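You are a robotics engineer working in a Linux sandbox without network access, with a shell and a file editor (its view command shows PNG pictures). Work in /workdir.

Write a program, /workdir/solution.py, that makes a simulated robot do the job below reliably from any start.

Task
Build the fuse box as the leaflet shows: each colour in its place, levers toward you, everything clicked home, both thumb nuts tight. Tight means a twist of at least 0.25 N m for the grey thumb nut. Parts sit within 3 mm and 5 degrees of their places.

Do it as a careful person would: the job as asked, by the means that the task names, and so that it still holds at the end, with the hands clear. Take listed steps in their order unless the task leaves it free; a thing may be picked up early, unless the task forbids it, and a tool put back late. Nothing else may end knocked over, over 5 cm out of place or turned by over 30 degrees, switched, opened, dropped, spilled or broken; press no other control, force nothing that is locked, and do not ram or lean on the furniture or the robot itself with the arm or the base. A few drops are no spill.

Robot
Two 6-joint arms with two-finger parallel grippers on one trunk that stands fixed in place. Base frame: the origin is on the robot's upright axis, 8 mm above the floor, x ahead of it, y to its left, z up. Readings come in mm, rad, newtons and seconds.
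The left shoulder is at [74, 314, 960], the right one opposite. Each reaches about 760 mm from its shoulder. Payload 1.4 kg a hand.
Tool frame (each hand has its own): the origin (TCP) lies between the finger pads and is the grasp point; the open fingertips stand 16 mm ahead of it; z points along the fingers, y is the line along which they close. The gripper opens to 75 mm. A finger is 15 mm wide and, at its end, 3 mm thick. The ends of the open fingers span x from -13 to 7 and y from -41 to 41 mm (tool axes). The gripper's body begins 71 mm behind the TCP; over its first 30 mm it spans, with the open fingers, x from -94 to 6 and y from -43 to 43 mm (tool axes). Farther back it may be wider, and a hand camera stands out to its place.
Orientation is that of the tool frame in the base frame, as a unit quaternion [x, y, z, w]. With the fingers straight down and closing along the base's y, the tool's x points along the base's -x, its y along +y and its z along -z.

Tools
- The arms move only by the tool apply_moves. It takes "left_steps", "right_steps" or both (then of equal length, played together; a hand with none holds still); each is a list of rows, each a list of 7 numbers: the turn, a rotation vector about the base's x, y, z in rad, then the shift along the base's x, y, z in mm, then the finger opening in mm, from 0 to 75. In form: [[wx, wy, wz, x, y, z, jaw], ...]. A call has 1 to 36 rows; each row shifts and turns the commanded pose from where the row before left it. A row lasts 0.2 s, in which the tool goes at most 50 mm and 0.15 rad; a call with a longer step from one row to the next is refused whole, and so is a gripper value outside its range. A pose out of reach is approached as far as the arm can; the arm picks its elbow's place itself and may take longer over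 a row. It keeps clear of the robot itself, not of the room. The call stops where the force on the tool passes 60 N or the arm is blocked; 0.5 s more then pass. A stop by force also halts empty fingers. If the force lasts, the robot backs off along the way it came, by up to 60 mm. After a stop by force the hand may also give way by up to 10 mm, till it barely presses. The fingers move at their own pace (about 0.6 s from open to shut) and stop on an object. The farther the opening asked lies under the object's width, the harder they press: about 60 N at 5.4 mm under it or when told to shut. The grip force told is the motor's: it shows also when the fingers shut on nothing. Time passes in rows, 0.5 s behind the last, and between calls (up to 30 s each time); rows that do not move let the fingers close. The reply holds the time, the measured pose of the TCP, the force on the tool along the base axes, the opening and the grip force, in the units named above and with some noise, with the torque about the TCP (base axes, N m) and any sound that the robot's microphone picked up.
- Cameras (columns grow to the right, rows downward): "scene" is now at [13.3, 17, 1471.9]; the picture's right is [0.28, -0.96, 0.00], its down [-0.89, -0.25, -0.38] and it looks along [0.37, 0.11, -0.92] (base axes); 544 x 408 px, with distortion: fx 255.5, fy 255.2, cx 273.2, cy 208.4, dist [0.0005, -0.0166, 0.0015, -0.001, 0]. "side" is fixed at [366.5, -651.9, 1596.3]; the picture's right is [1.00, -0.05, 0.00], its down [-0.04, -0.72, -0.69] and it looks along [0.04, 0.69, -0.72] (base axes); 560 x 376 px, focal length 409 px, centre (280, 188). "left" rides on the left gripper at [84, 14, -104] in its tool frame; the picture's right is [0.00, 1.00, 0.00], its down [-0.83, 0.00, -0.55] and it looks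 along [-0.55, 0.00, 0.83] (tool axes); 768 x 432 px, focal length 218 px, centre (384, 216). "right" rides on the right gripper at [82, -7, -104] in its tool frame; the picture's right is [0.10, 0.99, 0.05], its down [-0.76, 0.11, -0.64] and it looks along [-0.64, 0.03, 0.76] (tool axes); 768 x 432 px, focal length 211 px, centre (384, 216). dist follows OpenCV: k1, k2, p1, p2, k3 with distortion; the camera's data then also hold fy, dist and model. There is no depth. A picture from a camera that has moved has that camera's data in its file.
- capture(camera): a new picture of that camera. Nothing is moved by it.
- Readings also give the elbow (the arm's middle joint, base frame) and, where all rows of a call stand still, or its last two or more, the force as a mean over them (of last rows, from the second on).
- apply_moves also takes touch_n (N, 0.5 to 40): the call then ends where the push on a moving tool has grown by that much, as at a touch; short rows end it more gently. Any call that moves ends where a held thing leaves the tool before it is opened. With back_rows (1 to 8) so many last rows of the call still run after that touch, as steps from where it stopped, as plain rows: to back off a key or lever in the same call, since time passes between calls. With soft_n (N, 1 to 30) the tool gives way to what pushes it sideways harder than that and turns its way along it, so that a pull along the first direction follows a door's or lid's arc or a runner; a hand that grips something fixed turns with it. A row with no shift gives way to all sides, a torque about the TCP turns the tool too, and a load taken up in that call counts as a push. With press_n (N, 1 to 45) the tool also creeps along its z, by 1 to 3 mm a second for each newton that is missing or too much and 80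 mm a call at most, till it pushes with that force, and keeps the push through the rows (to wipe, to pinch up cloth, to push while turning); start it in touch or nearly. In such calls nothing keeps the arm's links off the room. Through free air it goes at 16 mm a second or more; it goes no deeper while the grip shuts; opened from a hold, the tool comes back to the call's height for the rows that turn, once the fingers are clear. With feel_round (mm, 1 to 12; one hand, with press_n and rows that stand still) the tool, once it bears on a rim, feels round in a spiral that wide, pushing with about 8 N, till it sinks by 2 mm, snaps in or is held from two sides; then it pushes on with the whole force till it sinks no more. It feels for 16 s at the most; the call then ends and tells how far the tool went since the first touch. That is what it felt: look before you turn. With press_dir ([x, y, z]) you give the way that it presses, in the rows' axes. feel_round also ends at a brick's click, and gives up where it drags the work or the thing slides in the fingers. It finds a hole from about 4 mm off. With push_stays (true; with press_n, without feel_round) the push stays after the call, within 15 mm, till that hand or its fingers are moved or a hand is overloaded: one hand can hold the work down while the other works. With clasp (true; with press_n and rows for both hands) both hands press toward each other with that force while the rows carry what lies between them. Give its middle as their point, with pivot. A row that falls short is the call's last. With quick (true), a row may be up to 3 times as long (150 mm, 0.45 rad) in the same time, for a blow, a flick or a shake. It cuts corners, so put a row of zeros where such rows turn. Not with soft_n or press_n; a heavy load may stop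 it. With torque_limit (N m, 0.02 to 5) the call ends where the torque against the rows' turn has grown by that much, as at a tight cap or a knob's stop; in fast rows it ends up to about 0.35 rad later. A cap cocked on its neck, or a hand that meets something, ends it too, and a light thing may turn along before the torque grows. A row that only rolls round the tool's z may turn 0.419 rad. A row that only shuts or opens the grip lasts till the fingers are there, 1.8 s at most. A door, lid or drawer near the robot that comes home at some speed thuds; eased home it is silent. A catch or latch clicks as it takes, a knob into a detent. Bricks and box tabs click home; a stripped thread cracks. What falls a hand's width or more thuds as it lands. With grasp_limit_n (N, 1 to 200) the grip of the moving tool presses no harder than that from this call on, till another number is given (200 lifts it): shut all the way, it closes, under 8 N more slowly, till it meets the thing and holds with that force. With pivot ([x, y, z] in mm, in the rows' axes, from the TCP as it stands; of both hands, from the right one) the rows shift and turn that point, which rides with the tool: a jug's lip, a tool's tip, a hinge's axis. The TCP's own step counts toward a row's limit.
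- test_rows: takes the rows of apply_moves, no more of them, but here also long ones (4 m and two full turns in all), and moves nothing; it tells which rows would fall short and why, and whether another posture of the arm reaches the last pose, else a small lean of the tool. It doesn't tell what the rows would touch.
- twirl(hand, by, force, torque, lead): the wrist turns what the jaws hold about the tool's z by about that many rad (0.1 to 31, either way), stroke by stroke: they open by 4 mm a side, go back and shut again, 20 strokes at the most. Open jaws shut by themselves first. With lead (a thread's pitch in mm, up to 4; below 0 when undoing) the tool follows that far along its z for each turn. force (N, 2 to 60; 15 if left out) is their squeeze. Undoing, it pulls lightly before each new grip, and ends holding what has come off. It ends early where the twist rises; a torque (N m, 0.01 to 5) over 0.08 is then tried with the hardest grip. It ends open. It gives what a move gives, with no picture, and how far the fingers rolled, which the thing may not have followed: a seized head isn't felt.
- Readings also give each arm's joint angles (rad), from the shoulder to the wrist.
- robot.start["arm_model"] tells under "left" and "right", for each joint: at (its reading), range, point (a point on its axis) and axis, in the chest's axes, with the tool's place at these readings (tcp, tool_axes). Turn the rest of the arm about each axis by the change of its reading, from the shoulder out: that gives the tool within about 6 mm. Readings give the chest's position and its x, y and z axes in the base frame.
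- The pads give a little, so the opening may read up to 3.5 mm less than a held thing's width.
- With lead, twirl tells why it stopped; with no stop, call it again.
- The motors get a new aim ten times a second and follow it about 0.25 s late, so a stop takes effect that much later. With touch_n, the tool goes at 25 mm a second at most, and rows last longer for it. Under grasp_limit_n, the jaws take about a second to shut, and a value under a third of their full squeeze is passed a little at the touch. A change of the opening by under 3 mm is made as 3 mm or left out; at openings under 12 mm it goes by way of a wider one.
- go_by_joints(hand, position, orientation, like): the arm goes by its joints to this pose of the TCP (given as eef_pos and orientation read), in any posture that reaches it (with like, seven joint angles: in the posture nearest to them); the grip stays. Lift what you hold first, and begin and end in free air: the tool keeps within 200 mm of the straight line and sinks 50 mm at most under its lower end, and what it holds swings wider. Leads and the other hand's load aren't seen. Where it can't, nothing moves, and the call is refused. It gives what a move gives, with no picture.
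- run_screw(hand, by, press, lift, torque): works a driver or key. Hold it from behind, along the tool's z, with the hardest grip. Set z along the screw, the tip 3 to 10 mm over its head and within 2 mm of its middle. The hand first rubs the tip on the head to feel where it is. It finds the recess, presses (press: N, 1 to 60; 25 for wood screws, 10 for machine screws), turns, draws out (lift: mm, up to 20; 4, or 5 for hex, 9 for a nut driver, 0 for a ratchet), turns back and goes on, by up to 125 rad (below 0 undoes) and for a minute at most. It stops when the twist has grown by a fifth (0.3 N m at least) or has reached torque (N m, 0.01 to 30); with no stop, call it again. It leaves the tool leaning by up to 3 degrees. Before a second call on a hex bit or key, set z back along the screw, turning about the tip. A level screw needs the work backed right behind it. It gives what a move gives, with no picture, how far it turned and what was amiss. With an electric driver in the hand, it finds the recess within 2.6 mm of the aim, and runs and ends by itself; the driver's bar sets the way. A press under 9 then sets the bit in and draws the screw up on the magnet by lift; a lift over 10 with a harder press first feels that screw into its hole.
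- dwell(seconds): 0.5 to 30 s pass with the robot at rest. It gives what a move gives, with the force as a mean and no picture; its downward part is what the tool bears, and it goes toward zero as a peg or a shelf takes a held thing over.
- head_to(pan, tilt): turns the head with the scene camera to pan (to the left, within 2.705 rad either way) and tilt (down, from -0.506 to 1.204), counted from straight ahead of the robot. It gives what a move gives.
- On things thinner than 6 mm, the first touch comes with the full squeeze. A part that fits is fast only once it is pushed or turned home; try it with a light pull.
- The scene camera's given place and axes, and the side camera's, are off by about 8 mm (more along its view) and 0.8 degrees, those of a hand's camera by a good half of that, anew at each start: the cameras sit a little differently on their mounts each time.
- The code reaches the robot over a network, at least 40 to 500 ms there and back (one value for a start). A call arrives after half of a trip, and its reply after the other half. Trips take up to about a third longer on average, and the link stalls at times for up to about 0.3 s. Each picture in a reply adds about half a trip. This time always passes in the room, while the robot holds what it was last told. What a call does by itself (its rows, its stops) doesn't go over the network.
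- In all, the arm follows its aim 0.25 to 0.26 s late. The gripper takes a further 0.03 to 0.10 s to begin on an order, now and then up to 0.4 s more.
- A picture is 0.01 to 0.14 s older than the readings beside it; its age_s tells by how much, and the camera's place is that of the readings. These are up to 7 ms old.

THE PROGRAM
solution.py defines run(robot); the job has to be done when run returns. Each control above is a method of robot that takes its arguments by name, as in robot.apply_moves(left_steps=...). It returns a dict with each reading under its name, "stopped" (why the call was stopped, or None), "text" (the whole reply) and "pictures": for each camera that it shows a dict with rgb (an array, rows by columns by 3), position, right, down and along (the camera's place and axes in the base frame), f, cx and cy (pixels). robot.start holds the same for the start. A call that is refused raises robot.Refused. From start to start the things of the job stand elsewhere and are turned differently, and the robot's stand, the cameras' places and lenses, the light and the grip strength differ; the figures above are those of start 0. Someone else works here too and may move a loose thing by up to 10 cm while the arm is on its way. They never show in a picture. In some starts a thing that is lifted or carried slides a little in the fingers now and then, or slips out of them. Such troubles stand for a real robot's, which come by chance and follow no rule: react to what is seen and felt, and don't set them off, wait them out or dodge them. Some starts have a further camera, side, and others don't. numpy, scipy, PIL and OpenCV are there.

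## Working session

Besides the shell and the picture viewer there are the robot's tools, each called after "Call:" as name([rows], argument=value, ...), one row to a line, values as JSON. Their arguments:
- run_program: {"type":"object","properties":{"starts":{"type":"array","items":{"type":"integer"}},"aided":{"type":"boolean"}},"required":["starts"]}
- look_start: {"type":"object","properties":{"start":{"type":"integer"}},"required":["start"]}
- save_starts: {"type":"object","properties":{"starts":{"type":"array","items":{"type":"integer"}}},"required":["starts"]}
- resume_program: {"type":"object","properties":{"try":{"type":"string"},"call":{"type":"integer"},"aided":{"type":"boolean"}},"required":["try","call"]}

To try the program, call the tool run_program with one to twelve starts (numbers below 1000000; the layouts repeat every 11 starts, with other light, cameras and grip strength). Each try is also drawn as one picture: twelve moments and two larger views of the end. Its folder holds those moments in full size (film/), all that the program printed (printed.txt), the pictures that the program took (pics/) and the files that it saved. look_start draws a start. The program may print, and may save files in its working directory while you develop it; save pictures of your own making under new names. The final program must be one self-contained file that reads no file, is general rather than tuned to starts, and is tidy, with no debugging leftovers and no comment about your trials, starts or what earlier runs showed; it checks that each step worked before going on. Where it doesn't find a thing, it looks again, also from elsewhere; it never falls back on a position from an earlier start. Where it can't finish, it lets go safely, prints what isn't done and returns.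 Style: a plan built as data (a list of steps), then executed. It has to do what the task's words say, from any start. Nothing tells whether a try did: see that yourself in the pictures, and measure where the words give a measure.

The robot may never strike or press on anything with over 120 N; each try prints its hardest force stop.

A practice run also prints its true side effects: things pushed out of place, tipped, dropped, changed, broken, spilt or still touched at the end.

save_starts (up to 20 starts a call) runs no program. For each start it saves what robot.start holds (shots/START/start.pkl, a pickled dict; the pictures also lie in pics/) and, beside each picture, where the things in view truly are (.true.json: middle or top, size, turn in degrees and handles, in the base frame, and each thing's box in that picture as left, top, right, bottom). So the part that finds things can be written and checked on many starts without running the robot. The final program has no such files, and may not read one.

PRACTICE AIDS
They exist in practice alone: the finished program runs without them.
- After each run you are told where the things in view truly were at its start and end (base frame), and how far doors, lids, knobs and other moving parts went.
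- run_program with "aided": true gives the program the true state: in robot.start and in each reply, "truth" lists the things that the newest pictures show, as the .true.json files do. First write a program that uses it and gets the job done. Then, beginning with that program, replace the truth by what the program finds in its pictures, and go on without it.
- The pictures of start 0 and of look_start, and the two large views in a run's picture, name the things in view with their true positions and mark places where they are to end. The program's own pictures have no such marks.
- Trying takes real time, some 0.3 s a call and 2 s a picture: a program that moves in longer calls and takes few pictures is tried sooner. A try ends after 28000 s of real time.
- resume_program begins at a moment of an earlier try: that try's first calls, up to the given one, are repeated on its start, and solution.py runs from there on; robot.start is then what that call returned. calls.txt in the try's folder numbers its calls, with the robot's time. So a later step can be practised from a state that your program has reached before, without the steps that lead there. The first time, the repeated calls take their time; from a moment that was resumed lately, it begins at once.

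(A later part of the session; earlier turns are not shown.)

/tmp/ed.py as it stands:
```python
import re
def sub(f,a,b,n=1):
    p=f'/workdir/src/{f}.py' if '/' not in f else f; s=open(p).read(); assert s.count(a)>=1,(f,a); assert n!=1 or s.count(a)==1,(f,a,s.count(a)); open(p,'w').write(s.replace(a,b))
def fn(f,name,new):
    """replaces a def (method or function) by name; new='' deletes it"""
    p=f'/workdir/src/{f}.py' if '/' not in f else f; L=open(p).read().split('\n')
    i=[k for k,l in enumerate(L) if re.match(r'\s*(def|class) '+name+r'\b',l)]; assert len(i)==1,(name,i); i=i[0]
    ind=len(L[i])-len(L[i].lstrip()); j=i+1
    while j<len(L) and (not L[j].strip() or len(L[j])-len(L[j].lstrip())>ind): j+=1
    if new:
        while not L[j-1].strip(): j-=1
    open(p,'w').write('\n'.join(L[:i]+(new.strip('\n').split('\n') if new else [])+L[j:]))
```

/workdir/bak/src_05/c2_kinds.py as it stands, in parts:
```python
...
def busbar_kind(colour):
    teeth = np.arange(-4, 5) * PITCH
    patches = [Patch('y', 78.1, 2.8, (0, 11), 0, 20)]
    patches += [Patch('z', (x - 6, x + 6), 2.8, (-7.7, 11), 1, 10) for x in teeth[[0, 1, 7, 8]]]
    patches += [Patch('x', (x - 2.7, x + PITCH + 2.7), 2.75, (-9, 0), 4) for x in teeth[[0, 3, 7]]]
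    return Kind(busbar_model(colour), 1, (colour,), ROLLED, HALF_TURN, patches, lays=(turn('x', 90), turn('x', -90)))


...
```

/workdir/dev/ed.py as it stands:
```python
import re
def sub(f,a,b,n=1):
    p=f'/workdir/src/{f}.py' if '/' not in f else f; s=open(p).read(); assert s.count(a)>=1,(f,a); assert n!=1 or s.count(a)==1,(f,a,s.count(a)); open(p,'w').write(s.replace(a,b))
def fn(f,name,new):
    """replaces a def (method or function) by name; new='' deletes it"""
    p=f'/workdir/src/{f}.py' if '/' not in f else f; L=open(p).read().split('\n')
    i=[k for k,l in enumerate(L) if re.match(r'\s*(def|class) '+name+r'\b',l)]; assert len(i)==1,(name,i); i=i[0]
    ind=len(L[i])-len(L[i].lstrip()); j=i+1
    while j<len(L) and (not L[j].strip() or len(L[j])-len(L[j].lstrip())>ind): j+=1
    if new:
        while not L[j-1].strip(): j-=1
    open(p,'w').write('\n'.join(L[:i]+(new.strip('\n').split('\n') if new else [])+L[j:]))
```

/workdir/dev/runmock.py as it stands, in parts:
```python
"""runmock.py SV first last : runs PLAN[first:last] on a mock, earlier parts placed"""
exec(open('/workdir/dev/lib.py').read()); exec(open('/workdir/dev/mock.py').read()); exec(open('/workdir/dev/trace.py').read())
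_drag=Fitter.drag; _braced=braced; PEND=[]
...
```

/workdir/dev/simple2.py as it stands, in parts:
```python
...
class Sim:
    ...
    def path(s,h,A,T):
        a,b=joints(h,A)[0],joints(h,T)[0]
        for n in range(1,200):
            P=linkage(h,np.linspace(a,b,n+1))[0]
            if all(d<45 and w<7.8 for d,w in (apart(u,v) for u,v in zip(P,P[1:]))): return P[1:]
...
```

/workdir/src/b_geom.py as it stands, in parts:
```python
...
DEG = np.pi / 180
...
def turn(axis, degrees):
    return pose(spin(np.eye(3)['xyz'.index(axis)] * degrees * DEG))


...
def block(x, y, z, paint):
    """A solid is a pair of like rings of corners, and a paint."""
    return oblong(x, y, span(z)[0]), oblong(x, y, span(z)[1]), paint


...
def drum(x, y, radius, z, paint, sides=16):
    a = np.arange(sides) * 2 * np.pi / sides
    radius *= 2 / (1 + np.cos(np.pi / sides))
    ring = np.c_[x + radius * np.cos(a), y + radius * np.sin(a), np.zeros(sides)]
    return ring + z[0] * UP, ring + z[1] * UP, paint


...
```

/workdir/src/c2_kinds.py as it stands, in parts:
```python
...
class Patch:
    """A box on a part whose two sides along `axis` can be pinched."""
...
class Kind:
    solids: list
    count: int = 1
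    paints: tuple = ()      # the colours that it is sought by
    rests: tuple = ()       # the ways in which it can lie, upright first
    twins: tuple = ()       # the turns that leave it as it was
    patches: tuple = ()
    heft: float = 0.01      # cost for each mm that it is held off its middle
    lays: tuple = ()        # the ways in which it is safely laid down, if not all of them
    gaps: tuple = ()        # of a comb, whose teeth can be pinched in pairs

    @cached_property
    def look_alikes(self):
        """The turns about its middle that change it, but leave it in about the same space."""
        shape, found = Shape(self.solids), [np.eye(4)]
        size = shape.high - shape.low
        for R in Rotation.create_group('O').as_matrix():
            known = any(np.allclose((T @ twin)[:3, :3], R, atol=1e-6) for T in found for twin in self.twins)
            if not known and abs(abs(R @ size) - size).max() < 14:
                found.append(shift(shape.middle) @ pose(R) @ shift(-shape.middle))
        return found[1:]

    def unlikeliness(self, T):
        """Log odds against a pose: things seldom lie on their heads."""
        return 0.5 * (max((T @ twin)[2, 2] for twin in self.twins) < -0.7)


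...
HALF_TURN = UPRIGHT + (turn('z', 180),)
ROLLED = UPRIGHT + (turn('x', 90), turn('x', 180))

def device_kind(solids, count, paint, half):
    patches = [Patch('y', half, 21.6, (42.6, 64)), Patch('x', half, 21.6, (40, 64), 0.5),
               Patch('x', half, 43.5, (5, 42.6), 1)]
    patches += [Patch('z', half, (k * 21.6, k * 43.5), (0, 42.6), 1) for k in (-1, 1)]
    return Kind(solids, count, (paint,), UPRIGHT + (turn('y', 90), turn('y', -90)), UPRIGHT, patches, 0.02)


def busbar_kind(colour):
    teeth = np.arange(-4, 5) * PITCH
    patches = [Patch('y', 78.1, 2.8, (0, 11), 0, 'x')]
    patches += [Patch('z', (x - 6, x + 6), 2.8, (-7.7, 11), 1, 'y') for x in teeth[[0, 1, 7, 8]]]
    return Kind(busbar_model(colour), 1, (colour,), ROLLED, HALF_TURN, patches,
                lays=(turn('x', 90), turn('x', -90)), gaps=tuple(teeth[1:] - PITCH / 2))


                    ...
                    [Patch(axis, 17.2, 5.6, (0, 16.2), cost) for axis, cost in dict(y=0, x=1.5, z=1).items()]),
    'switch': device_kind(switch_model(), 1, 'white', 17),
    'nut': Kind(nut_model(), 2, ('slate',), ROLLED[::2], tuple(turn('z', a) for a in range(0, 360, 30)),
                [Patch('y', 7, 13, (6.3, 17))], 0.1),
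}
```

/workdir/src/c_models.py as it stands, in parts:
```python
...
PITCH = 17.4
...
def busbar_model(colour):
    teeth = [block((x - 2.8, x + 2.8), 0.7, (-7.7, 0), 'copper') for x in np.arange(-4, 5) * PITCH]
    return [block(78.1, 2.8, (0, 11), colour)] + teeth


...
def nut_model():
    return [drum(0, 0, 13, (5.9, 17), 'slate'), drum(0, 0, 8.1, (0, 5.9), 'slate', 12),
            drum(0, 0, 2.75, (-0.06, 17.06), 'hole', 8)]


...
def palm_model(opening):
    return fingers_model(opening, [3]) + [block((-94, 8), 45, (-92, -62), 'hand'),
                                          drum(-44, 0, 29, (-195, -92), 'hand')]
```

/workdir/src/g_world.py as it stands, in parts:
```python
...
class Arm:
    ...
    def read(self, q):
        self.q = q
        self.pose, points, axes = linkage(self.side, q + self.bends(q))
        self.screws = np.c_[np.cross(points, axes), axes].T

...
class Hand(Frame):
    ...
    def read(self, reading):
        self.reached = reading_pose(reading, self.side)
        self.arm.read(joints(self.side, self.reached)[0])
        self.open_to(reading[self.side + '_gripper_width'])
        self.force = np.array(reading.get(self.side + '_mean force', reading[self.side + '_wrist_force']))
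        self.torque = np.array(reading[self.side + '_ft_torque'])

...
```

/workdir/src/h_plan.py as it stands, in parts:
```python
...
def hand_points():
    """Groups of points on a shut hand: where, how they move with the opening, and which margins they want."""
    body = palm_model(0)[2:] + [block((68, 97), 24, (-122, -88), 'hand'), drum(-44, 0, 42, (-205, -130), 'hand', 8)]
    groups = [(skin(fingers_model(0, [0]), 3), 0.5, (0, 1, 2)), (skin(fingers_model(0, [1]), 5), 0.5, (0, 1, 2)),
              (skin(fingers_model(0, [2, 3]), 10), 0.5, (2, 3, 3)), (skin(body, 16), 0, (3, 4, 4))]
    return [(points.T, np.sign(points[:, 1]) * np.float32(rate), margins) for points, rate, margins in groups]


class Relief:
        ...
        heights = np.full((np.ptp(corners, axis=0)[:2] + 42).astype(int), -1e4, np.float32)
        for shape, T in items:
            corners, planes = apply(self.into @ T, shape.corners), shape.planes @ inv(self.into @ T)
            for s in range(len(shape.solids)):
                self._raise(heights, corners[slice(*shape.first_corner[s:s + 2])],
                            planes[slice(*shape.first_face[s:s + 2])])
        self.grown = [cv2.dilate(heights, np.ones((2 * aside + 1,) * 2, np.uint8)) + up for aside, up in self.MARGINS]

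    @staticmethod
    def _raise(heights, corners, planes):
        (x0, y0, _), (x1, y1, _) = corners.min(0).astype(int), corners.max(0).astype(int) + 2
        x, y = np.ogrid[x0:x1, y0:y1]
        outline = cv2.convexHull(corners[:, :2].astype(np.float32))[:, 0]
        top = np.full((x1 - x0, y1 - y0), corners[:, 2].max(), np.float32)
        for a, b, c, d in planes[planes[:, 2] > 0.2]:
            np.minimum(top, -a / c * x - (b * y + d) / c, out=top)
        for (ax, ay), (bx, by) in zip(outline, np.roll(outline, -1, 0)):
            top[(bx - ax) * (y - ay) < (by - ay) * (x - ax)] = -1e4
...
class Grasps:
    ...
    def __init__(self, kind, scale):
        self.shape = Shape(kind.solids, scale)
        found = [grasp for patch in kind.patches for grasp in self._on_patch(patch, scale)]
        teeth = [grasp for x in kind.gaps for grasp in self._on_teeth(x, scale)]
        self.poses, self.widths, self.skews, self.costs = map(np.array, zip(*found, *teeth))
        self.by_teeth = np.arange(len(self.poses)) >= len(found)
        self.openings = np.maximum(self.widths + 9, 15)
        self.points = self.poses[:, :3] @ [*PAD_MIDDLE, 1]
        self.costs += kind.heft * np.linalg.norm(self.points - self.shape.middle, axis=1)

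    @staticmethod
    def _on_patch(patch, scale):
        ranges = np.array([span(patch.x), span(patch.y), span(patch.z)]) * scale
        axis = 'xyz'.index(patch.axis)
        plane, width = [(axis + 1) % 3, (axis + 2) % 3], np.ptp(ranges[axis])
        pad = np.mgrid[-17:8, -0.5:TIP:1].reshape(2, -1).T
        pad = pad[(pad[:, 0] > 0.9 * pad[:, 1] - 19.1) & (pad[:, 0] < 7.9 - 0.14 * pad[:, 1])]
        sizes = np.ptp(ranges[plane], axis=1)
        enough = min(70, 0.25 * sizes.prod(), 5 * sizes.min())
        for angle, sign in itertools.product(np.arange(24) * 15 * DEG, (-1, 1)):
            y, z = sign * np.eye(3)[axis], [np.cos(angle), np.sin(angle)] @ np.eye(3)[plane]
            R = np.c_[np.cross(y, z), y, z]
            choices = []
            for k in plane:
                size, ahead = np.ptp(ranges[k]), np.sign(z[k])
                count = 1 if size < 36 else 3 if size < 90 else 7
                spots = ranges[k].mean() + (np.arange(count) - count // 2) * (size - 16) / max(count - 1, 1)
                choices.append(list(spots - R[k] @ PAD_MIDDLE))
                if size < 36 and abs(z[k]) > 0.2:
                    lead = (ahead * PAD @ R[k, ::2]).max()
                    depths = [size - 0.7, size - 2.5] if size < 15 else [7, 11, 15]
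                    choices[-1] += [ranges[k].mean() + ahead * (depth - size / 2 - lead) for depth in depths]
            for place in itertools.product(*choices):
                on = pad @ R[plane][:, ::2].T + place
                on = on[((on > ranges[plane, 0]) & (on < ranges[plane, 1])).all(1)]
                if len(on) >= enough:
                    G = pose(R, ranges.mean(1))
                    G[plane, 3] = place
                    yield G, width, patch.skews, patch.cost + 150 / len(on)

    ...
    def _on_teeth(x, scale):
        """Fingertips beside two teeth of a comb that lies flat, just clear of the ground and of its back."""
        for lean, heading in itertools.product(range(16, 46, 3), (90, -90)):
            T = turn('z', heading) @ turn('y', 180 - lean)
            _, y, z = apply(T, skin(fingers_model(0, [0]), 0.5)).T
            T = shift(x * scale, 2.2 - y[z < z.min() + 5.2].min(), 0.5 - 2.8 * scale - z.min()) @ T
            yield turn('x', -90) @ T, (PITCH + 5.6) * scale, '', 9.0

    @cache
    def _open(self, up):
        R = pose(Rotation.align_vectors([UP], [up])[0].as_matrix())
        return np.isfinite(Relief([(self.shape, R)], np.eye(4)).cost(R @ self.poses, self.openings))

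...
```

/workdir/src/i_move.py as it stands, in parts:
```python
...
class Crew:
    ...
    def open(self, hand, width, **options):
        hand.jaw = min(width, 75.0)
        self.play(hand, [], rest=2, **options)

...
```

View /workdir/v/a.png

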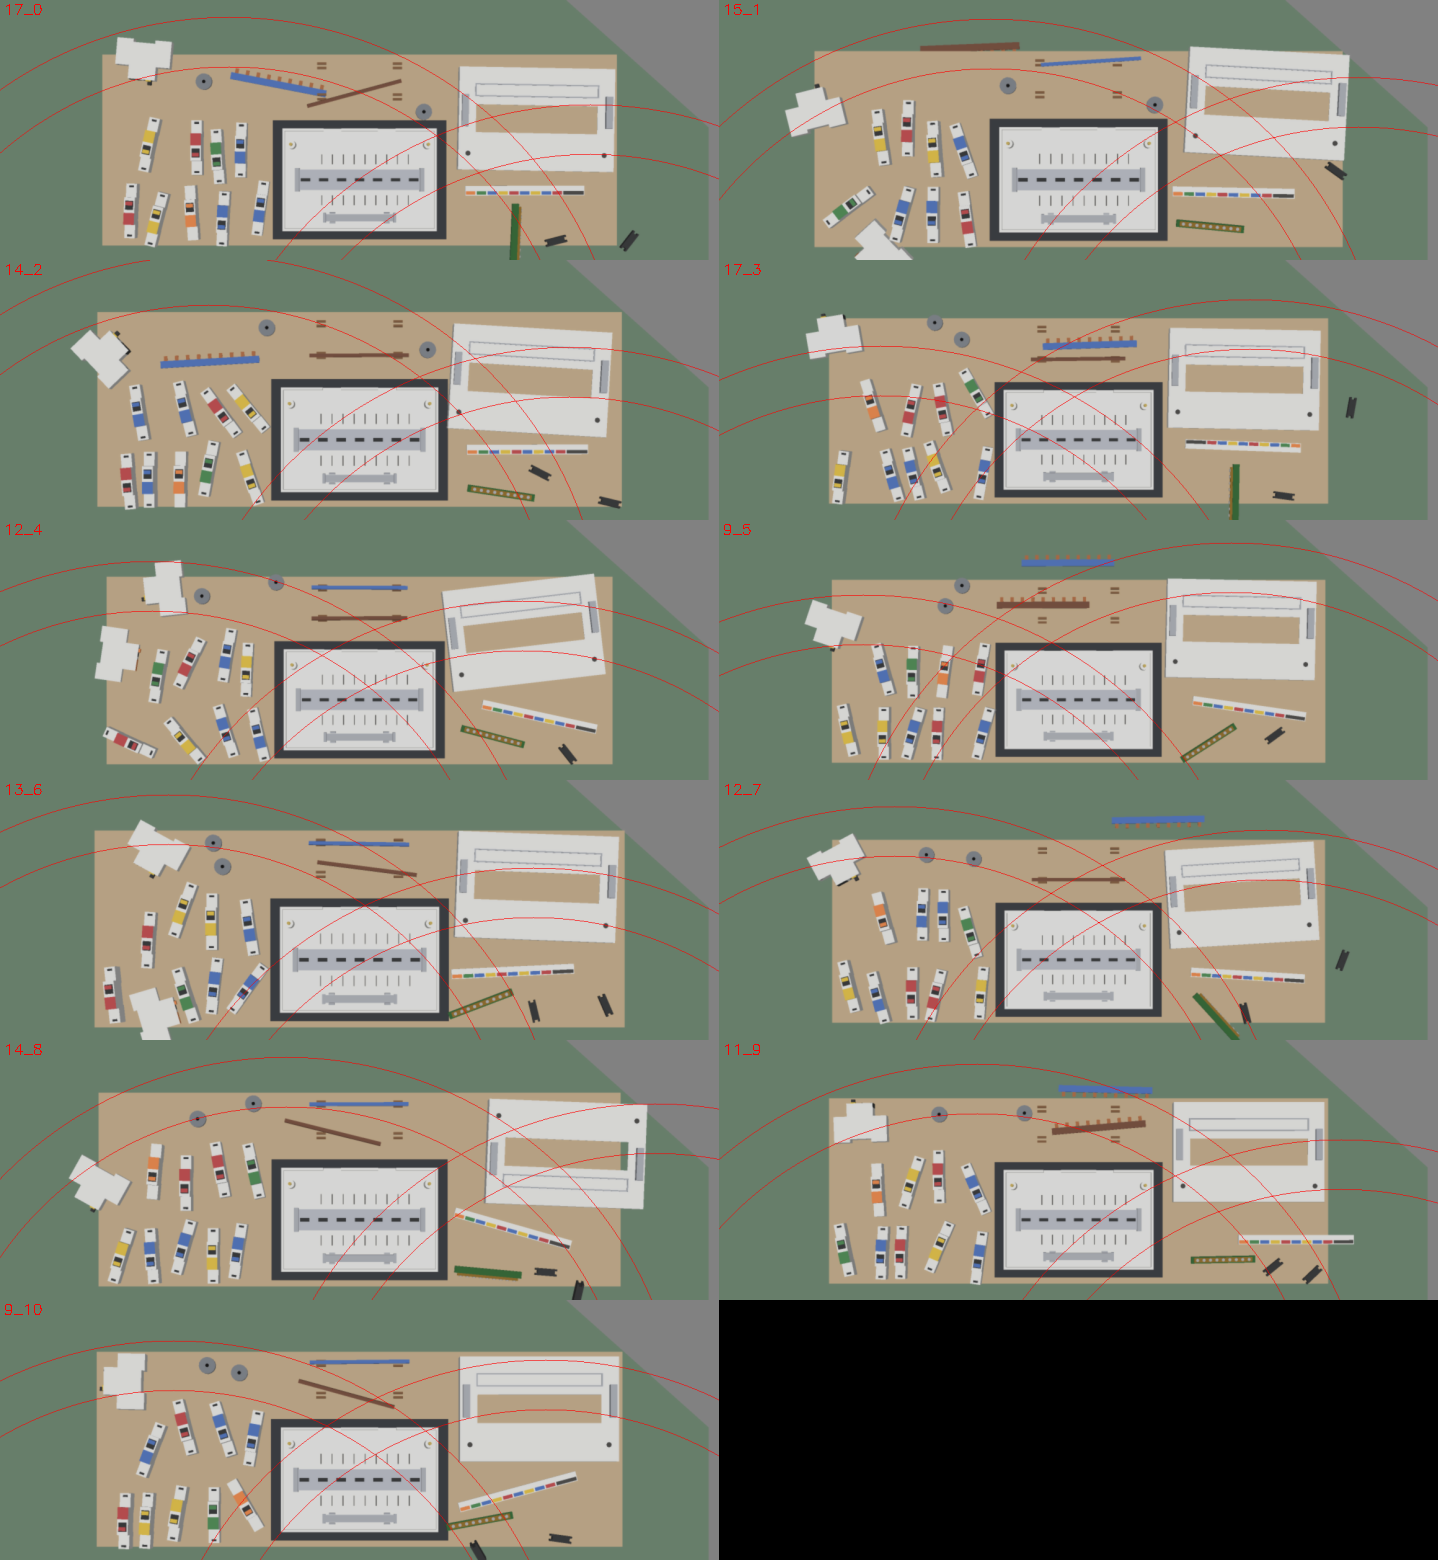

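```bash
cd /workdir && cp -r src bak/src_07 && time ./q "
sys.argv=['x']; exec(open('dev/runmock.py').read())
for sv in '17_0 15_1 14_2 17_3 12_4 9_5 13_6 12_7 14_8 11_9 9_10'.split():
    out={}
    for first in (0,3,13,17):
        F,M=mockup(sv,first); W=F.world
        for i,p in enumerate(W.parts):
            if p.kind in ('nut','blue busbar','brown busbar','switch') and p not in F.fitted and p.rel is not None and (first!=3 or p.kind=='switch') and (first!=0 or p.kind!='switch'):
                R=Route(W,p); U=R.pick_ups(p.pose if R.flat is None else R.flat); T,sk,c=min(U,key=lambda u:u[2].min()); h,g=np.unravel_index(c.argmin(),c.shape)
                out.setdefault((p.kind[:5],tuple(apply(inv(W.board.pose),p.centre)[:2].round().astype(int).tolist())),[]).append(f'{c.min():.1f}'+('lr'[h]+('T' if R.grasps.by_teeth[g] else '')+(f'sk{sk}' if sk else '') if np.isfinite(c.min()) else ''))
    print(sv,' | '.join(f'{k[0]}{list(k[1])} '+'/'.join(v) for k,v in out.items()).replace(', ',','))
"
```

```text
17_0 blue [-130,157] 8.1lsk-13/8.1lsk-13 | brown[-9,139] 2.2l/2.1lsk-6 | nut[-250,158] 4.2l/1.7l/1.7l | nut[103,109] inf/inf/inf | switc[-346,188] inf
15_1 blue [20,190] 3.0lsk13/3.0lsk13 | brown[-176,210] inf/inf | nut[123,120] 4.0l/6.3l/inf | nut[-113,151] 1.8l/1.7l/2.7l | switc[-423,115] inf
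14_2 blue [-241,129] 4.9lsk-6/4.3l | brown[-1,136] 1.2l/1.2l | nut[-149,180] 1.9l/1.6l/1.6l | nut[110,145] 7.7l/inf/inf | switc[-405,139] 2.5l
17_3 blue [18,156] 15.0rT/inf | brown[-1,130] 3.9rsk-13/3.9rsk-13 | nut[-231,188] inf/inf/inf | nut[-188,161] inf/5.2l/5.2l | switc[-393,170] inf
12_4 blue [0,180] 12.6lsk-27/11.7lsk-27 | brown[0,131] 8.2lsk-20/7.1lsk-13 | nut[-134,189] inf/4.2l/4.2l | nut[-253,167] inf/2.1l/2.1l | switc[-316,177] 6.0l
9_5 blue [-17,225] inf/inf | brown[-57,157] 10.7rT/inf | nut[-187,183] inf/inf/inf | nut[-214,151] inf/4.2l/4.2l | switc[-396,114] 1.4l
13_6 blue [-1,186] 5.7lsk20/5.7lsk20 | brown[12,147] 4.3lsk-13/4.3lsk-13 | nut[-220,150] 2.8l/1.6l/1.6l | nut[-235,188] 7.9l/1.7l/1.7l | switc[-328,170] 1.5l
12_7 blue [129,223] inf/inf | brown[0,129] 3.3lsk13/3.3l | nut[-168,162] inf/1.9l/1.9l | nut[-244,169] 6.2l/1.8l/1.8l | switc[-381,152] 2.1l
14_8 blue [-1,186] 3.1lsk-13/3.1lsk-13 | brown[-43,141] 2.2lsk-6/2.2lsk-6 | nut[-260,162] inf/1.7l/1.7l | nut[-171,187] 4.2l/1.8l/1.8l | switc[-422,51] 1.3l
11_9 blue [43,207] inf/inf | brown[32,152] 7.4lsk6/7.4lsk6 | nut[-224,169] 4.2l/1.8l/1.8l | nut[-87,171] 4.4l/2.8l/2.8l | switc[-349,159] inf
9_10 blue [0,189] 10.8lsk-27/10.8lsk-27 | brown[-21,138] 5.5lsk20/6.3lsk20 | nut[-193,172] inf/2.5l/2.5l | nut[-245,184] inf/3.0l/3.0l | switc[-380,157] 3.3l
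real	0m45.436s
user	0m44.858s
sys	0m0.362s
```

```bash
cd /workdir && grep -E "^\[(34|35|36|38|39|40)[0-9]\]" runs/019_start27/trace.txt | cut -c1-120; ./q "
L=loadlog(19,27); calls(L,341,360)
R=resid(L,None); print([(n,h[0],g[:3].round(1).tolist()) for n,h,g,f,t in R if 341<=n<=360])
ns=caps(L,341,360); e=cap(L,352); P=[T for k,T,*_ in e['things'] if k=='nut']; B=inv(e['things'][0][1]); p=min(P,key=lambda T:np.linalg.norm(apply(B,T[:3,3])[:2]-[-256,159]))[:3,3]
at(L,ns+caps(L,361,372)[:4],p,70,cols=5)
"
```

```text
[340] nut drag c15.8 l from[-212.0,150.0,6.0] by[-60.0,-0.0,0.0] at[1.0,4.0,18.0] lean32
[350] nut drag c14.2 l from[-256.0,159.0,5.0] by[-40.0,-0.0,0.0] at[5.0,2.0,18.0] lean32
[360] !! switch: the nut is not where it was
[360] blue pick c1.5 l at[0,0,51] yy z[-0.3,0.0,-1.0] sk0 lean15
[384] nut drag c14.8 l from[-186.0,182.0,5.0] by[-60.0,-0.0,0.0] at[-7.0,-7.0,20.0] lean41
[394] nut drag c14.0 l from[-239.0,184.0,6.0] by[-0.0,-20.0,0.0] at[-1.0,-9.0,19.0] lean36
[404] nut pick c4.9 l at[-2,0,18] yy z[0.7,0.0,-0.7] sk0 lean45
341 l 24 [-23.8, -343.9, -114.5]  -> [652.1, 57.1, 803.1] F [-10, 3, 1] w 0.0 
342 cap l  base 0.00
343 l 3 [0.7, 0.9, -12.0]  -> [651.6, 58.4, 791.5] F [1, 0, 1] w 0.0 
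344 cap l  base 0.00
345 l 2 [0.4, 1.3, -4.1]  -> [651.7, 59.9, 786.2] F [-4, 1, 0] w 0.0 
346 l 16 [4.4, 69.6, -14.1]  -> [658.0, 127.7, 772.2] F [-2, 0, 0] w 0.0 
347 l 6 [6.1, -9.9, 13.6]  -> [662.9, 119.6, 783.7] F [12, -2, -2] w 0.0 
348 l 4 [-0.2, 0.0, 16.0]  -> [663.1, 119.9, 798.6] F [-1, 1, -1] w 0.0 
349 cap l  base 0.00
350 l 2 [0.0, 0.0, 0.0]  -> [663.1, 119.8, 798.7] F [0, 0, -1] w 0.0 
351 l 7 [2.6, -24.0, 0.3]  -> [665.2, 95.7, 799.6] F [-2, 1, 0] w 0.0 
352 cap l  base 0.00
353 l 3 [-1.1, 0.3, -12.2]  -> [664.6, 96.0, 789.6] F [3, 0, 1] w 0.0 
354 cap l  base 0.00
355 l 2 [-0.3, 0.1, -2.3]  -> [664.3, 96.1, 787.3] F [3, 0, 2] w 0.0 
356 l 13 [0.6, 49.5, -16.6]  -> [665.1, 145.1, 770.5] F [1, 0, 0] w 0.0 
357 l 6 [6.7, -9.5, 14.2]  -> [671.7, 136.1, 784.9] F [-5, 0, 0] w 0.0 
358 l 4 [-0.1, 0.0, 16.0]  -> [671.7, 136.2, 798.6] F [0, -1, -2] w 0.0 
359 cap l  base 0.00
360 l 13 [-99.8, 37.9, 36.6]  -> [570.1, 173.2, 836.5] F [4, -1, 0] w 50.2 
[(341, 'l', [1.1, -1.1, 2.1]), (343, 'l', [-0.1, -0.7, 2.5]), (345, 'l', [-0.4, -0.5, 1.3]), (346, 'l', [1.5, -2.3, 1.4]), (347, 'l', [0.3, -0.5, -0.7]), (348, 'l', [0.7, -0.2, -1.8]), (350, 'l', [0.7, -0.3, -1.7]), (351, 'l', [0.2, -0.4, -1.1]), (353, 'l', [0.7, -0.4, 1.1]), (355, 'l', [0.7, -0.4, 1.1]), (356, 'l', [0.9, -0.8, 0.9]), (357, 'l', [0.7, -0.4, 1.1]), (358, 'l', [0.9, -0.3, -1.3]), (360, 'l', [-0.9, -1.2, 0.0])]
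```

View /workdir/v/a.png

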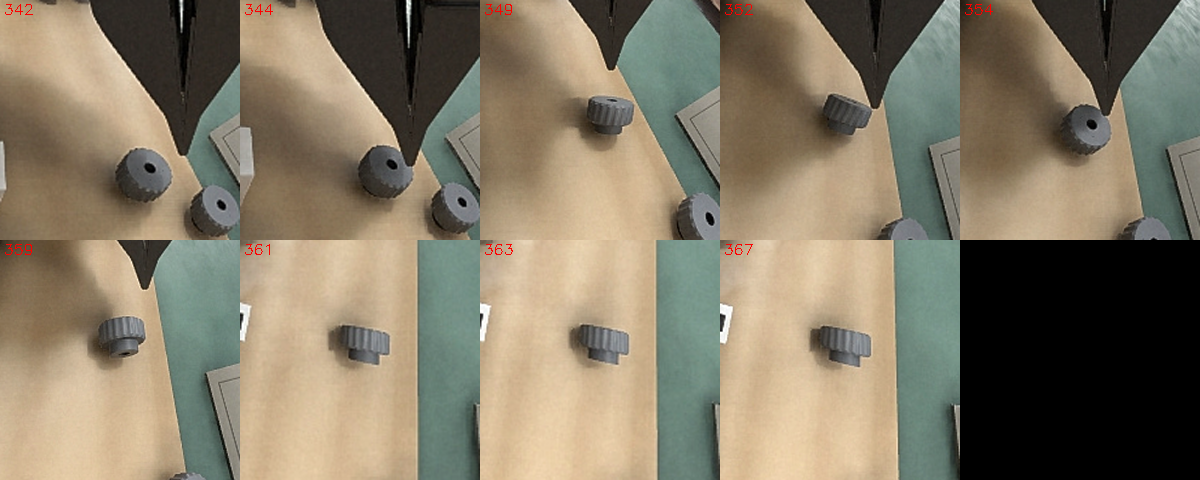

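```bash
cd /workdir && time ./q "
sys.argv=['x']; exec(open('dev/runmock.py').read())
for sv,first,xy in (('17_0',0,(103,109)),('15_1',0,(123,120)),('14_2',0,(110,145)),('17_3',13,(-231,188)),('9_5',13,(-187,183))):
    F,M=mockup(sv,first); W=F.world
    p=min((p for p in W.parts if p.kind=='nut'),key=lambda p:np.linalg.norm(apply(inv(W.board.pose),p.centre)[:2]-xy)); rel=W.relief([p])
    top=np.r_[p.centre[:2],W.ground(p.centre)[0]+17*W.scale]
    for h in F.hands:
        d=np.linalg.norm((top-ROOT[h.side])[:2])
        if d>720: continue
        P=[(a,l,r) for a in range(-40,41,5) for l in range(30,58,1) for r in (0,-15,15,-30,30)]
        T=np.array([facing(h.side,top)@turn('z',a)@turn('y',-l)@turn('z',r) for a,l,r in P])
        T[:,:3,3]=top-2.5*UP-T[:,:3,:3]@[3,0,12]
        m=h.reach(T)[1]; cl=[]
        for pts,rate,mar in hand_points():
            q=pts.T+np.outer(rate*35,[0,1,0]); cl.append(rel.over(T,q,1).min(1))
        c=np.min(cl,0); s=''
        for sel in (np.array(P)[:,2]==0,np.ones(len(P),bool)):
          for need in (3,-4):
            k=np.argmax(np.where((m>need)&sel,c,-99)); s+=f' | m>{need}: {P[k]} m{m[k]:.0f} clear{c[k]:.1f}'
        print(sv,h.side,round(d),s)
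"
```

```text
17_0 left 579  | m>3: (-15, 30, 0) m28 clear10.7 | m>-4: (-15, 30, 0) m28 clear10.7 | m>3: (-15, 30, 0) m28 clear10.7 | m>-4: (-15, 30, 0) m28 clear10.7
17_0 right 683  | m>3: (5, 50, 0) m6 clear-18.1 | m>-4: (10, 48, 0) m-3 clear-13.4 | m>3: (10, 48, 30) m6 clear-4.4 | m>-4: (10, 46, 30) m-1 clear-2.4
15_1 left 566  | m>3: (-20, 30, 0) m39 clear11.1 | m>-4: (-20, 30, 0) m39 clear11.1 | m>3: (-20, 30, 0) m39 clear11.1 | m>-4: (-20, 30, 0) m39 clear11.1
15_1 right 680  | m>3: (-10, 49, 0) m4 clear-12.5 | m>-4: (-10, 47, 0) m-3 clear-8.4 | m>3: (10, 47, 30) m5 clear-5.0 | m>-4: (15, 45, 30) m-2 clear-1.2
14_2 left 601  | m>3: (-20, 30, 0) m3 clear11.0 | m>-4: (-20, 30, 0) m3 clear11.0 | m>3: (-20, 30, 0) m3 clear11.0 | m>-4: (-20, 30, 0) m3 clear11.0
14_2 right 675  | m>3: (10, 48, 0) m5 clear-21.1 | m>-4: (10, 46, 0) m-2 clear-16.6 | m>3: (30, 48, 30) m4 clear-5.1 | m>-4: (20, 46, 15) m-3 clear-2.2
17_3 left 682  | m>3: (-5, 49, 0) m3 clear8.7 | m>-4: (-10, 48, 0) m-2 clear10.0 | m>3: (-5, 49, 0) m3 clear8.7 | m>-4: (-10, 48, 0) m-2 clear10.0
9_5 left 673  | m>3: (-5, 48, 0) m9 clear9.8 | m>-4: (-5, 48, 0) m9 clear9.8 | m>3: (-5, 48, 0) m9 clear9.8 | m>-4: (-5, 48, 0) m9 clear9.8
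9_5 right 717  | m>3: (-40, 30, 0) m-126 clear10.0 | m>-4: (-40, 30, 0) m-126 clear10.0 | m>3: (-40, 30, 0) m-126 clear10.0 | m>-4: (5, 56, 30) m-3 clear-7.7
real	0m3.010s
user	0m2.835s
sys	0m0.148s
```

```bash
cd /workdir && ls v | head -80; ls v | wc -l
```

```text
a.png
b.png
c.png
det1.png
det10.png
det3.png
det4.png
det6.png
det7.png
9
```

```bash
cd /workdir && ./q "
L=loadlog(19,31); best=[]
for e in L:
    if 'things' not in e: continue
    T=e['things'][0][1]@e['leaflet']@turn('x',-30); C=apply(inv(e['cam'])@T,np.array([[-208,0,294],[208,0,294],[208,0,0],[-208,0,0.]]))
    if C[:,2].min()<30: continue
    p=C[:,:2]/C[:,2:]*215
    if (abs(p)<[400,230]).all(): best.append((cv2.contourArea(p.astype(np.float32)),e['n']))
best.sort(); print(best[-5:]); ims=[]
for _,n in best[-1:]:
    e=cap(L,n); v=eview(e); T=e['things'][0][1]@e['leaflet']@turn('x',-30)
    X,Z=np.meshgrid(np.arange(-215,215,.5),np.arange(300,-5,-.5)); ims.append(np.clip(sample(v.rgb,v.project(apply(T,np.dstack([X,0*X,Z])))),0,255).astype(np.uint8))
sheet(ims,1,'a')
"
```

```text
[(46158.52705522772, 1009), (47643.38385678249, 1029), (48011.18097933585, 1314), (50362.96275065628, 1046), (56887.67530196234, 161)]
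```

View /workdir/v/a.png

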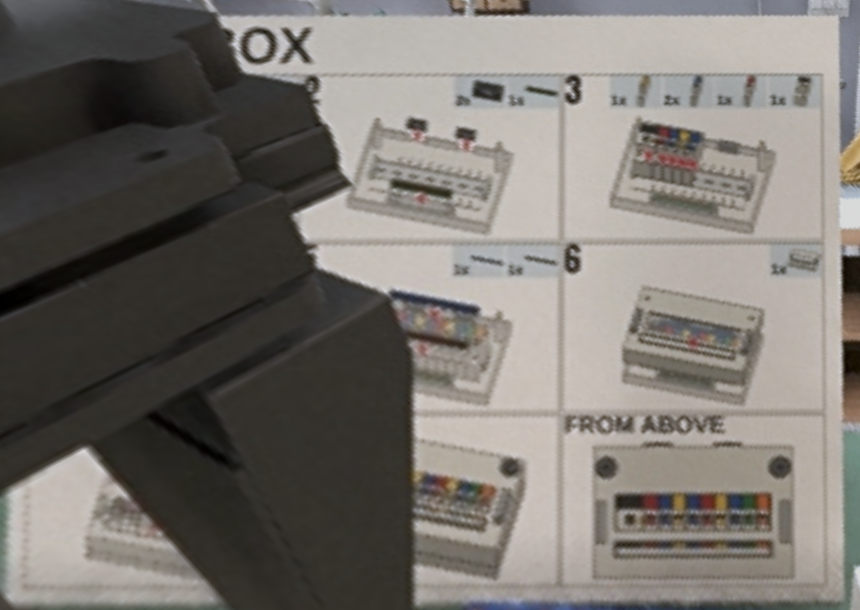

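```bash
cd /workdir && grep -A2 -E "busbar pick.* yx " runs/*/trace.txt | sed 's/runs.//; s/.trace.txt//' | cut -c1-130; for s in 23 27 29 31 25; do echo == $s; grep busbar runs/019_start$s/trace.txt | sed -E 's/\.0([],])/\1/g; s/busbar //' | cut -c1-105 | uniq -f1; done
```

```text
019_start23:[729] brown busbar pick c32.8 l at[-27,7,-9] yx z[0.0,-0.8,-0.6] sk0 lean37
019_start23-[744] !! brown busbar: the fingers shut to 0.0 mm, not 23.6 mm
019_start23-[752] brown busbar drag c19.0 l from[-160.0,211.0,-10.0] by[0.0,20.0,0.0] at[21.0,-5.0,7.0] lean28
019_start23:[762] brown busbar pick c32.4 l at[27,7,-7] yx z[0.0,-0.8,0.6] sk0 lean34
019_start23-[764] !! brown busbar: the brown busbar is not where it was
019_start23-[772] nut pick c1.7 l at[0,0,12] yy z[0.5,0.0,-0.9] sk0 lean30
== 23
[729] brown pick c32.8 l at[-27,7,-9] yx z[0,-0.8,-0.6] sk0 lean37
[744] !! brown busbar: the fingers shut to 0.0 mm, not 23.6 mm
[752] brown drag c19.0 l from[-160,211,-10] by[0,20,0] at[21,-5,7] lean28
[762] brown pick c32.4 l at[27,7,-7] yx z[0,-0.8,0.6] sk0 lean34
[764] !! brown busbar: the brown is not where it was
[795] !! brown busbar: no way to bring it is found
## failed brown 819
[819] blue pick c9.7 l at[0,0,7] yy z[0,0,-1] sk27 lean10
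[832] blue fit c0.0
== 27
[1175] brown drag c18.7 l from[-57,157,-0] by[-180,-0,0] at[-54,6,6] lean42
[1187] brown drag c15.7 l from[-239,157,-0] by[-0,-140,0] at[-66,5,-0] lean32
[1197] brown pick c21.3 l at[-67,4,2] yz z[-0,-1,0] sk0 lean0
[1207] brown hand_over c0.0 r at[0,0,9] yy z[0,0,-1] sk0.0 lean66
[1226] brown fit c0.3
[1249] !! blue busbar: no way to bring it is found
[1257] blue drag c24.8 r from[-15,221,-8] by[-160,-0,0] at[61,4,4] lean45
[1267] blue drag c22.2 l from[-182,219,-8] by[-200,-0,0] at[-58,4,4] lean45
[1279] blue drag c18.8 l from[-383,218,-8] by[-120,-0,0] at[64,4,4] lean45
[1289] blue drag c16.8 l from[-504,218,-8] by[-0,-200,0] at[45,4,2] lean49
[1299] !! blue busbar: the blue is not where it was
[1307] blue drag c16.8 l from[-504,217,-11] by[-0,-200,0] at[45,4,2] lean49
[1317] blue pick c21.8 l at[-50,-4,2] yz z[0,1,0] sk0 lean0
[1319] !! blue busbar: the blue is not where it was
[1345] blue pick c21.9 l at[67,4,2] yz z[-0,-1,0] sk0 lean0
[1358] blue hand_over c0.0 r at[0,0,10] yy z[0.3,0,-1] sk0.0 lean57
[1379] blue fit c0.8
== 29
[897] brown pick c7.1 l at[-22,0,9] yy z[0.3,0,-1] sk20 lean15
[913] brown fit c0.0
[941] !! blue busbar: no way to bring it is found
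## failed blue 982
== 31
missing ['blue busbar'] scale 0.970
[992] brown pick c33.7 l at[-51,7,2] yz z[0.5,-0.9,0] sk13 lean30
[1004] !! brown busbar: the fingers shut to 11.0 mm, not 18.1 mm
[1012] brown pick c33.7 l at[-68,7,2] yz z[0.5,-0.9,0] sk6 lean30
[1024] !! brown busbar: the left arm stopped in row 3 (left hand): the held thing left the tool; the comm
[1024] !! brown busbar: the brown has slipped out
[1032] brown pick c33.1 l at[51,-5,2] yz z[-0.3,1,0] sk6 lean15
[1041] !! brown busbar: the fingers shut to 10.8 mm, not 18.1 mm
[1049] brown pick c34.8 l at[68,-7,2] yz z[-0.5,0.9,0] sk-6 lean30
[1062] !! brown busbar: the fingers shut to 12.1 mm, not 18.1 mm
[1070] brown pick c36.0 l at[-51,5,2] yz z[0.3,-1,0] sk6 lean15
[1091] brown lay c0.0 [331,-21]
[1102] brown pick c20.7 r at[51,-4,2] yz z[0,1,0] sk0 lean0
[1108] !! brown busbar: the fingers do not get round the brown busbar
## failed brown 1108
[1146] blue drag c26.1 l from[44,208,-4] by[-200,0,0] at[24,6,6] lean36
[1157] blue drag c22.6 l from[-154,210,-8] by[-200,0,0] at[-48,4,7] lean32
[1167] blue drag c19.2 l from[-352,214,-8] by[-140,0,0] at[-66,4,7] lean38
[1177] blue drag c16.9 l from[-492,219,-8] by[0,-120,0] at[-65,5,12] lean40
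[1187] blue pick c33.4 l at[68,-5,2] yz z[-0.3,1,0] sk0 lean15
[1199] blue lay c0.0 [352,-101]
[1211] blue pick c20.9 r at[-68,-4,2] yz z[0,1,0] sk0 lean0
[1225] blue hand_over c0.0 l at[0,0,9] yy z[0,0,-1] sk0.0 lean41
[1248] blue fit c0.3
== 25
```

```bash
cd /workdir && ls runs/019_start29 | grep -E "^ck(09|10)"; grep -A3 "^start\|blue busbar" /tmp/m_12_7.txt | grep busbar | cut -c1-120; ./q "
F=ck(19,29,912); W=F.world; B=W.board.pose; p=[p for p in W.parts if p.kind=='blue busbar'][0]
print(fmt(inv(B)@p.pose),W.scale,fmt(W.leaflet_rel),[apply(inv(B),ROOT[s]).round() for s in SIDES])
for x in range(-200,301,50): q=apply(B,[x,223,-5]); print(x,[round(np.linalg.norm((q-ROOT[s])[:2])) for s in SIDES],end='; ')
print()
R=Route(W,p); print(R.flat is not None); S=R.slides() if R.flat is not None else []; print(len(S),[(sum(w)@B[:3,:2]).round().tolist() for w in S[::max(len(S)//20,1)]])
rel=W.relief([p])
for x in range(-200,301,50):
    q=apply(B,[x,226,-5.5]); o=[]
    for h in F.hands:
        T=on_tiptoe(facing(h.side,q)@LEANS,q); m=h.reach(T)[1]; ok=np.isfinite(rel.cost(T,0,1)); o.append(round(np.where(ok,m,-99).max()))
    print(x,o,end='; ')
"
```

```text
ck0912_fit.bin
ck0981_pick.bin
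ck0995_lay.bin
ck1003_pick.bin
ck1014_fit.bin
ck1041_pick.bin
ck1051_fit.bin
[128.8, 222.5, -9.2] [0.4, -124.9, -129.0] 0.9597816903551712 [-55.5, 239.7, -8.8] [-0.3, 0.1, -0.7] [array([-296., -394.,  212.]), array([ 303., -432.,  212.])]
-200 [624, 825]; -150 [634, 796]; -100 [647, 769]; -50 [664, 744]; 0 [684, 721]; 50 [707, 702]; 100 [733, 685]; 150 [761, 672]; 200 [792, 663]; 250 [824, 657]; 300 [858, 655]; 
True
171 [[-20.0, -0.0], [80.0, 0.0], [140.0, 20.0], [180.0, 20.0], [-340.0, -0.0], [-500.0, -0.0], [-540.0, 40.0], [-620.0, -0.0], [-620.0, -20.0], [-540.0, 120.0], [-680.0, -0.0], [-620.0, 60.0], [-600.0, 100.0], [-520.0, 180.0], [-560.0, 160.0], [-660.0, 80.0], [-680.0, -80.0], [-600.0, 160.0], [-620.0, -160.0], [-640.0, 160.0], [-640.0, 180.0], [-680.0, 180.0]]
-200 [95, -99]; -150 [72, -69]; -100 [72, -42]; -50 [56, -23]; 0 [42, -1]; 50 [13, 5]; 100 [-13, 0]; 150 [-83, -52]; 200 [-99, -42]; 250 [-99, -37]; 300 [-99, -46]; 
```

```bash
cd /workdir && cat > /tmp/e1.py <<'EOF'
import sys; sys.path.insert(0,'/workdir/dev')
from ed import *
sub('c2_kinds',"    gaps: tuple = ()        # of a comb, whose teeth can be pinched in pairs\n","    slants: int = 24        # from how many directions a patch may be approached\n")
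sub('c2_kinds',"""    return Kind(busbar_model(colour), 1, (colour,), ROLLED, HALF_TURN, patches,
                lays=(turn('x', 90), turn('x', -90)), gaps=tuple(teeth[1:] - PITCH / 2))""",
"""    return Kind(busbar_model(colour), 1, (colour,), ROLLED, HALF_TURN, patches, lays=(turn('x', 90), turn('x', -90)))""")
sub('c2_kinds',"""def device_kind(solids, count, paint, half):""","""def device_kind(solids, count, paint, half, slants=24):""")
sub('c2_kinds',"UPRIGHT, patches, 0.02)","UPRIGHT, patches, 0.02, slants=slants)")
sub('c2_kinds',"1, 'white', 17),","1, 'white', 17, 48),")
sub('c2_kinds',"""    'nut': Kind(nut_model(), 2, ('slate',), ROLLED[::2], tuple(turn('z', a) for a in range(0, 360, 30)),
                [Patch('y', 7, 13, (6.3, 17))], 0.1),""",
"""    'nut': Kind(nut_model(), 2, ('slate',), ROLLED + (turn('x', 50),), tuple(turn('z', a) for a in range(0, 360, 15)),
                [Patch('y', 5, 13, (6.3, 17))], 0.1, ROLLED[:2], 90),""")
sub('h_plan',"""        teeth = [grasp for x in kind.gaps for grasp in self._on_teeth(x, scale)]
        self.poses, self.widths, self.skews, self.costs = map(np.array, zip(*found, *teeth))
        self.by_teeth = np.arange(len(self.poses)) >= len(found)
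""","""        self.poses, self.widths, self.skews, self.costs = map(np.array, zip(*found))
""")
sub('h_plan',"self._on_patch(patch, scale)]","self._on_patch(patch, scale, kind.slants)]")
sub('h_plan',"def _on_patch(patch, scale):","def _on_patch(patch, scale, slants):")
sub('h_plan',"np.arange(24) * 15 * DEG, (-1, 1)","np.arange(slants) * 2 * np.pi / slants, (-1, 1)")
s=open('/workdir/src/h_plan.py').read(); a=s.index("    @staticmethod\n    def _on_teeth"); b=s.index("    @cache\n    def _open"); open('/workdir/src/h_plan.py','w').write(s[:a]+s[b:])
sub('h_plan',"""    body = palm_model(0)[2:] + [block((68, 97), 24, (-122, -88), 'hand'), drum(-44, 0, 42, (-205, -130), 'hand', 8)]""",
"""    body = [block((-94, 6), 43, (-101, -71), 'hand'), block((68, 97), 24, (-122, -88), 'hand'),
            drum(-44, 0, 29, (-130, -101), 'hand', 8), drum(-44, 0, 42, (-205, -130), 'hand', 8)]""")
EOF
python3 /tmp/e1.py; time ./q "
sys.argv=['x']; exec(open('dev/runmock.py').read())
for sv in '17_0 15_1 14_2 17_3 12_4 9_5 13_6 12_7 14_8 11_9 9_10'.split():
    out={}
    for first in (0,3,13,17):
        F,M=mockup(sv,first); W=F.world
        for i,p in enumerate(W.parts):
            if p.kind in ('nut','switch') and p not in F.fitted and p.rel is not None and (first!=3 or p.kind=='switch') and (first!=0 or p.kind!='switch'):
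              R=Route(W,p)
              for rel in [R.relief]+[W.relief([q for q in W.parts if q not in F.fitted])]*(p.kind=='switch'):
                R.relief=rel; U=R.pick_ups(p.pose if R.flat is None else R.flat); T,sk,c=min(U,key=lambda u:u[2].min()); h,g=np.unravel_index(c.argmin(),c.shape)
                out.setdefault((p.kind[:5],tuple(apply(inv(W.board.pose),p.centre)[:2].round().astype(int).tolist())),[]).append(f'{c.min():.1f}'+('lr'[h]+str(round(np.degrees(np.arccos(-.9999*(T@R.poses[g])[2,2])))) if np.isfinite(c.min()) else ''))
    print(sv,' | '.join(f'{k[0]}{list(k[1])} '+'/'.join(v) for k,v in out.items()).replace(', ',','))
print({k:len(grasps_of(k,1.).poses) for k in KINDS if KINDS[k].patches})
"
```

```text
17_0 nut[-250,158] 2.8l24/2.0l28/2.0l28 | nut[103,109] 7.6l24/7.6l24/inf | switc[-346,188] 4.7l23/1.3l38
15_1 nut[123,120] 3.9l24/4.8l20/inf | nut[-113,151] 2.1l32/2.0l24/2.3l8 | switc[-423,115] inf/inf
14_2 nut[-149,180] 2.1l16/2.0l28/2.0l28 | nut[110,145] 4.9l32/5.7l36/5.3l40 | switc[-405,139] 2.5l15/2.5l15
17_3 nut[-231,188] inf/inf/inf | nut[-188,161] inf/5.5l44/5.5l44 | switc[-393,170] inf/inf
12_4 nut[-134,189] inf/2.9l40/2.9l40 | nut[-253,167] inf/2.3l40/2.3l40 | switc[-316,177] 5.8l23/2.6l38
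9_5 nut[-187,183] inf/7.6l48/7.6l48 | nut[-214,151] inf/2.8l40/2.8l40 | switc[-396,114] 1.3l38/1.3l38
13_6 nut[-220,150] 3.0l16/2.0l24/2.0l24 | nut[-235,188] 5.5l36/2.1l32/2.1l32 | switc[-328,170] 1.3l38/1.3l38
12_7 nut[-168,162] inf/2.3l32/2.3l32 | nut[-244,169] 5.5l32/2.2l32/2.2l32 | switc[-381,152] 1.5l23/1.2l38
14_8 nut[-260,162] inf/2.1l32/2.1l32 | nut[-171,187] 3.2l32/2.1l32/2.1l32 | switc[-422,51] 1.3l14/1.3l14
11_9 nut[-224,169] 2.9l16/2.2l36/2.2l36 | nut[-87,171] 4.8l32/2.3l36/2.3l36 | switc[-349,159] inf/inf
9_10 nut[-193,172] inf/2.2l40/2.2l40 | nut[-245,184] inf/2.2l40/2.2l40 | switc[-380,157] 2.9l23/2.6l38
{'cover': 816, 'strip': 2948, 'blue': 2296, 'red': 2296, 'yellow': 2296, 'green': 2296, 'orange': 2296, 'blue busbar': 1988, 'brown busbar': 1988, 'earth bar': 1896, 'grommet': 1252, 'switch': 4428, 'nut': 1184}
real	0m23.908s
user	0m23.408s
sys	0m0.455s
```

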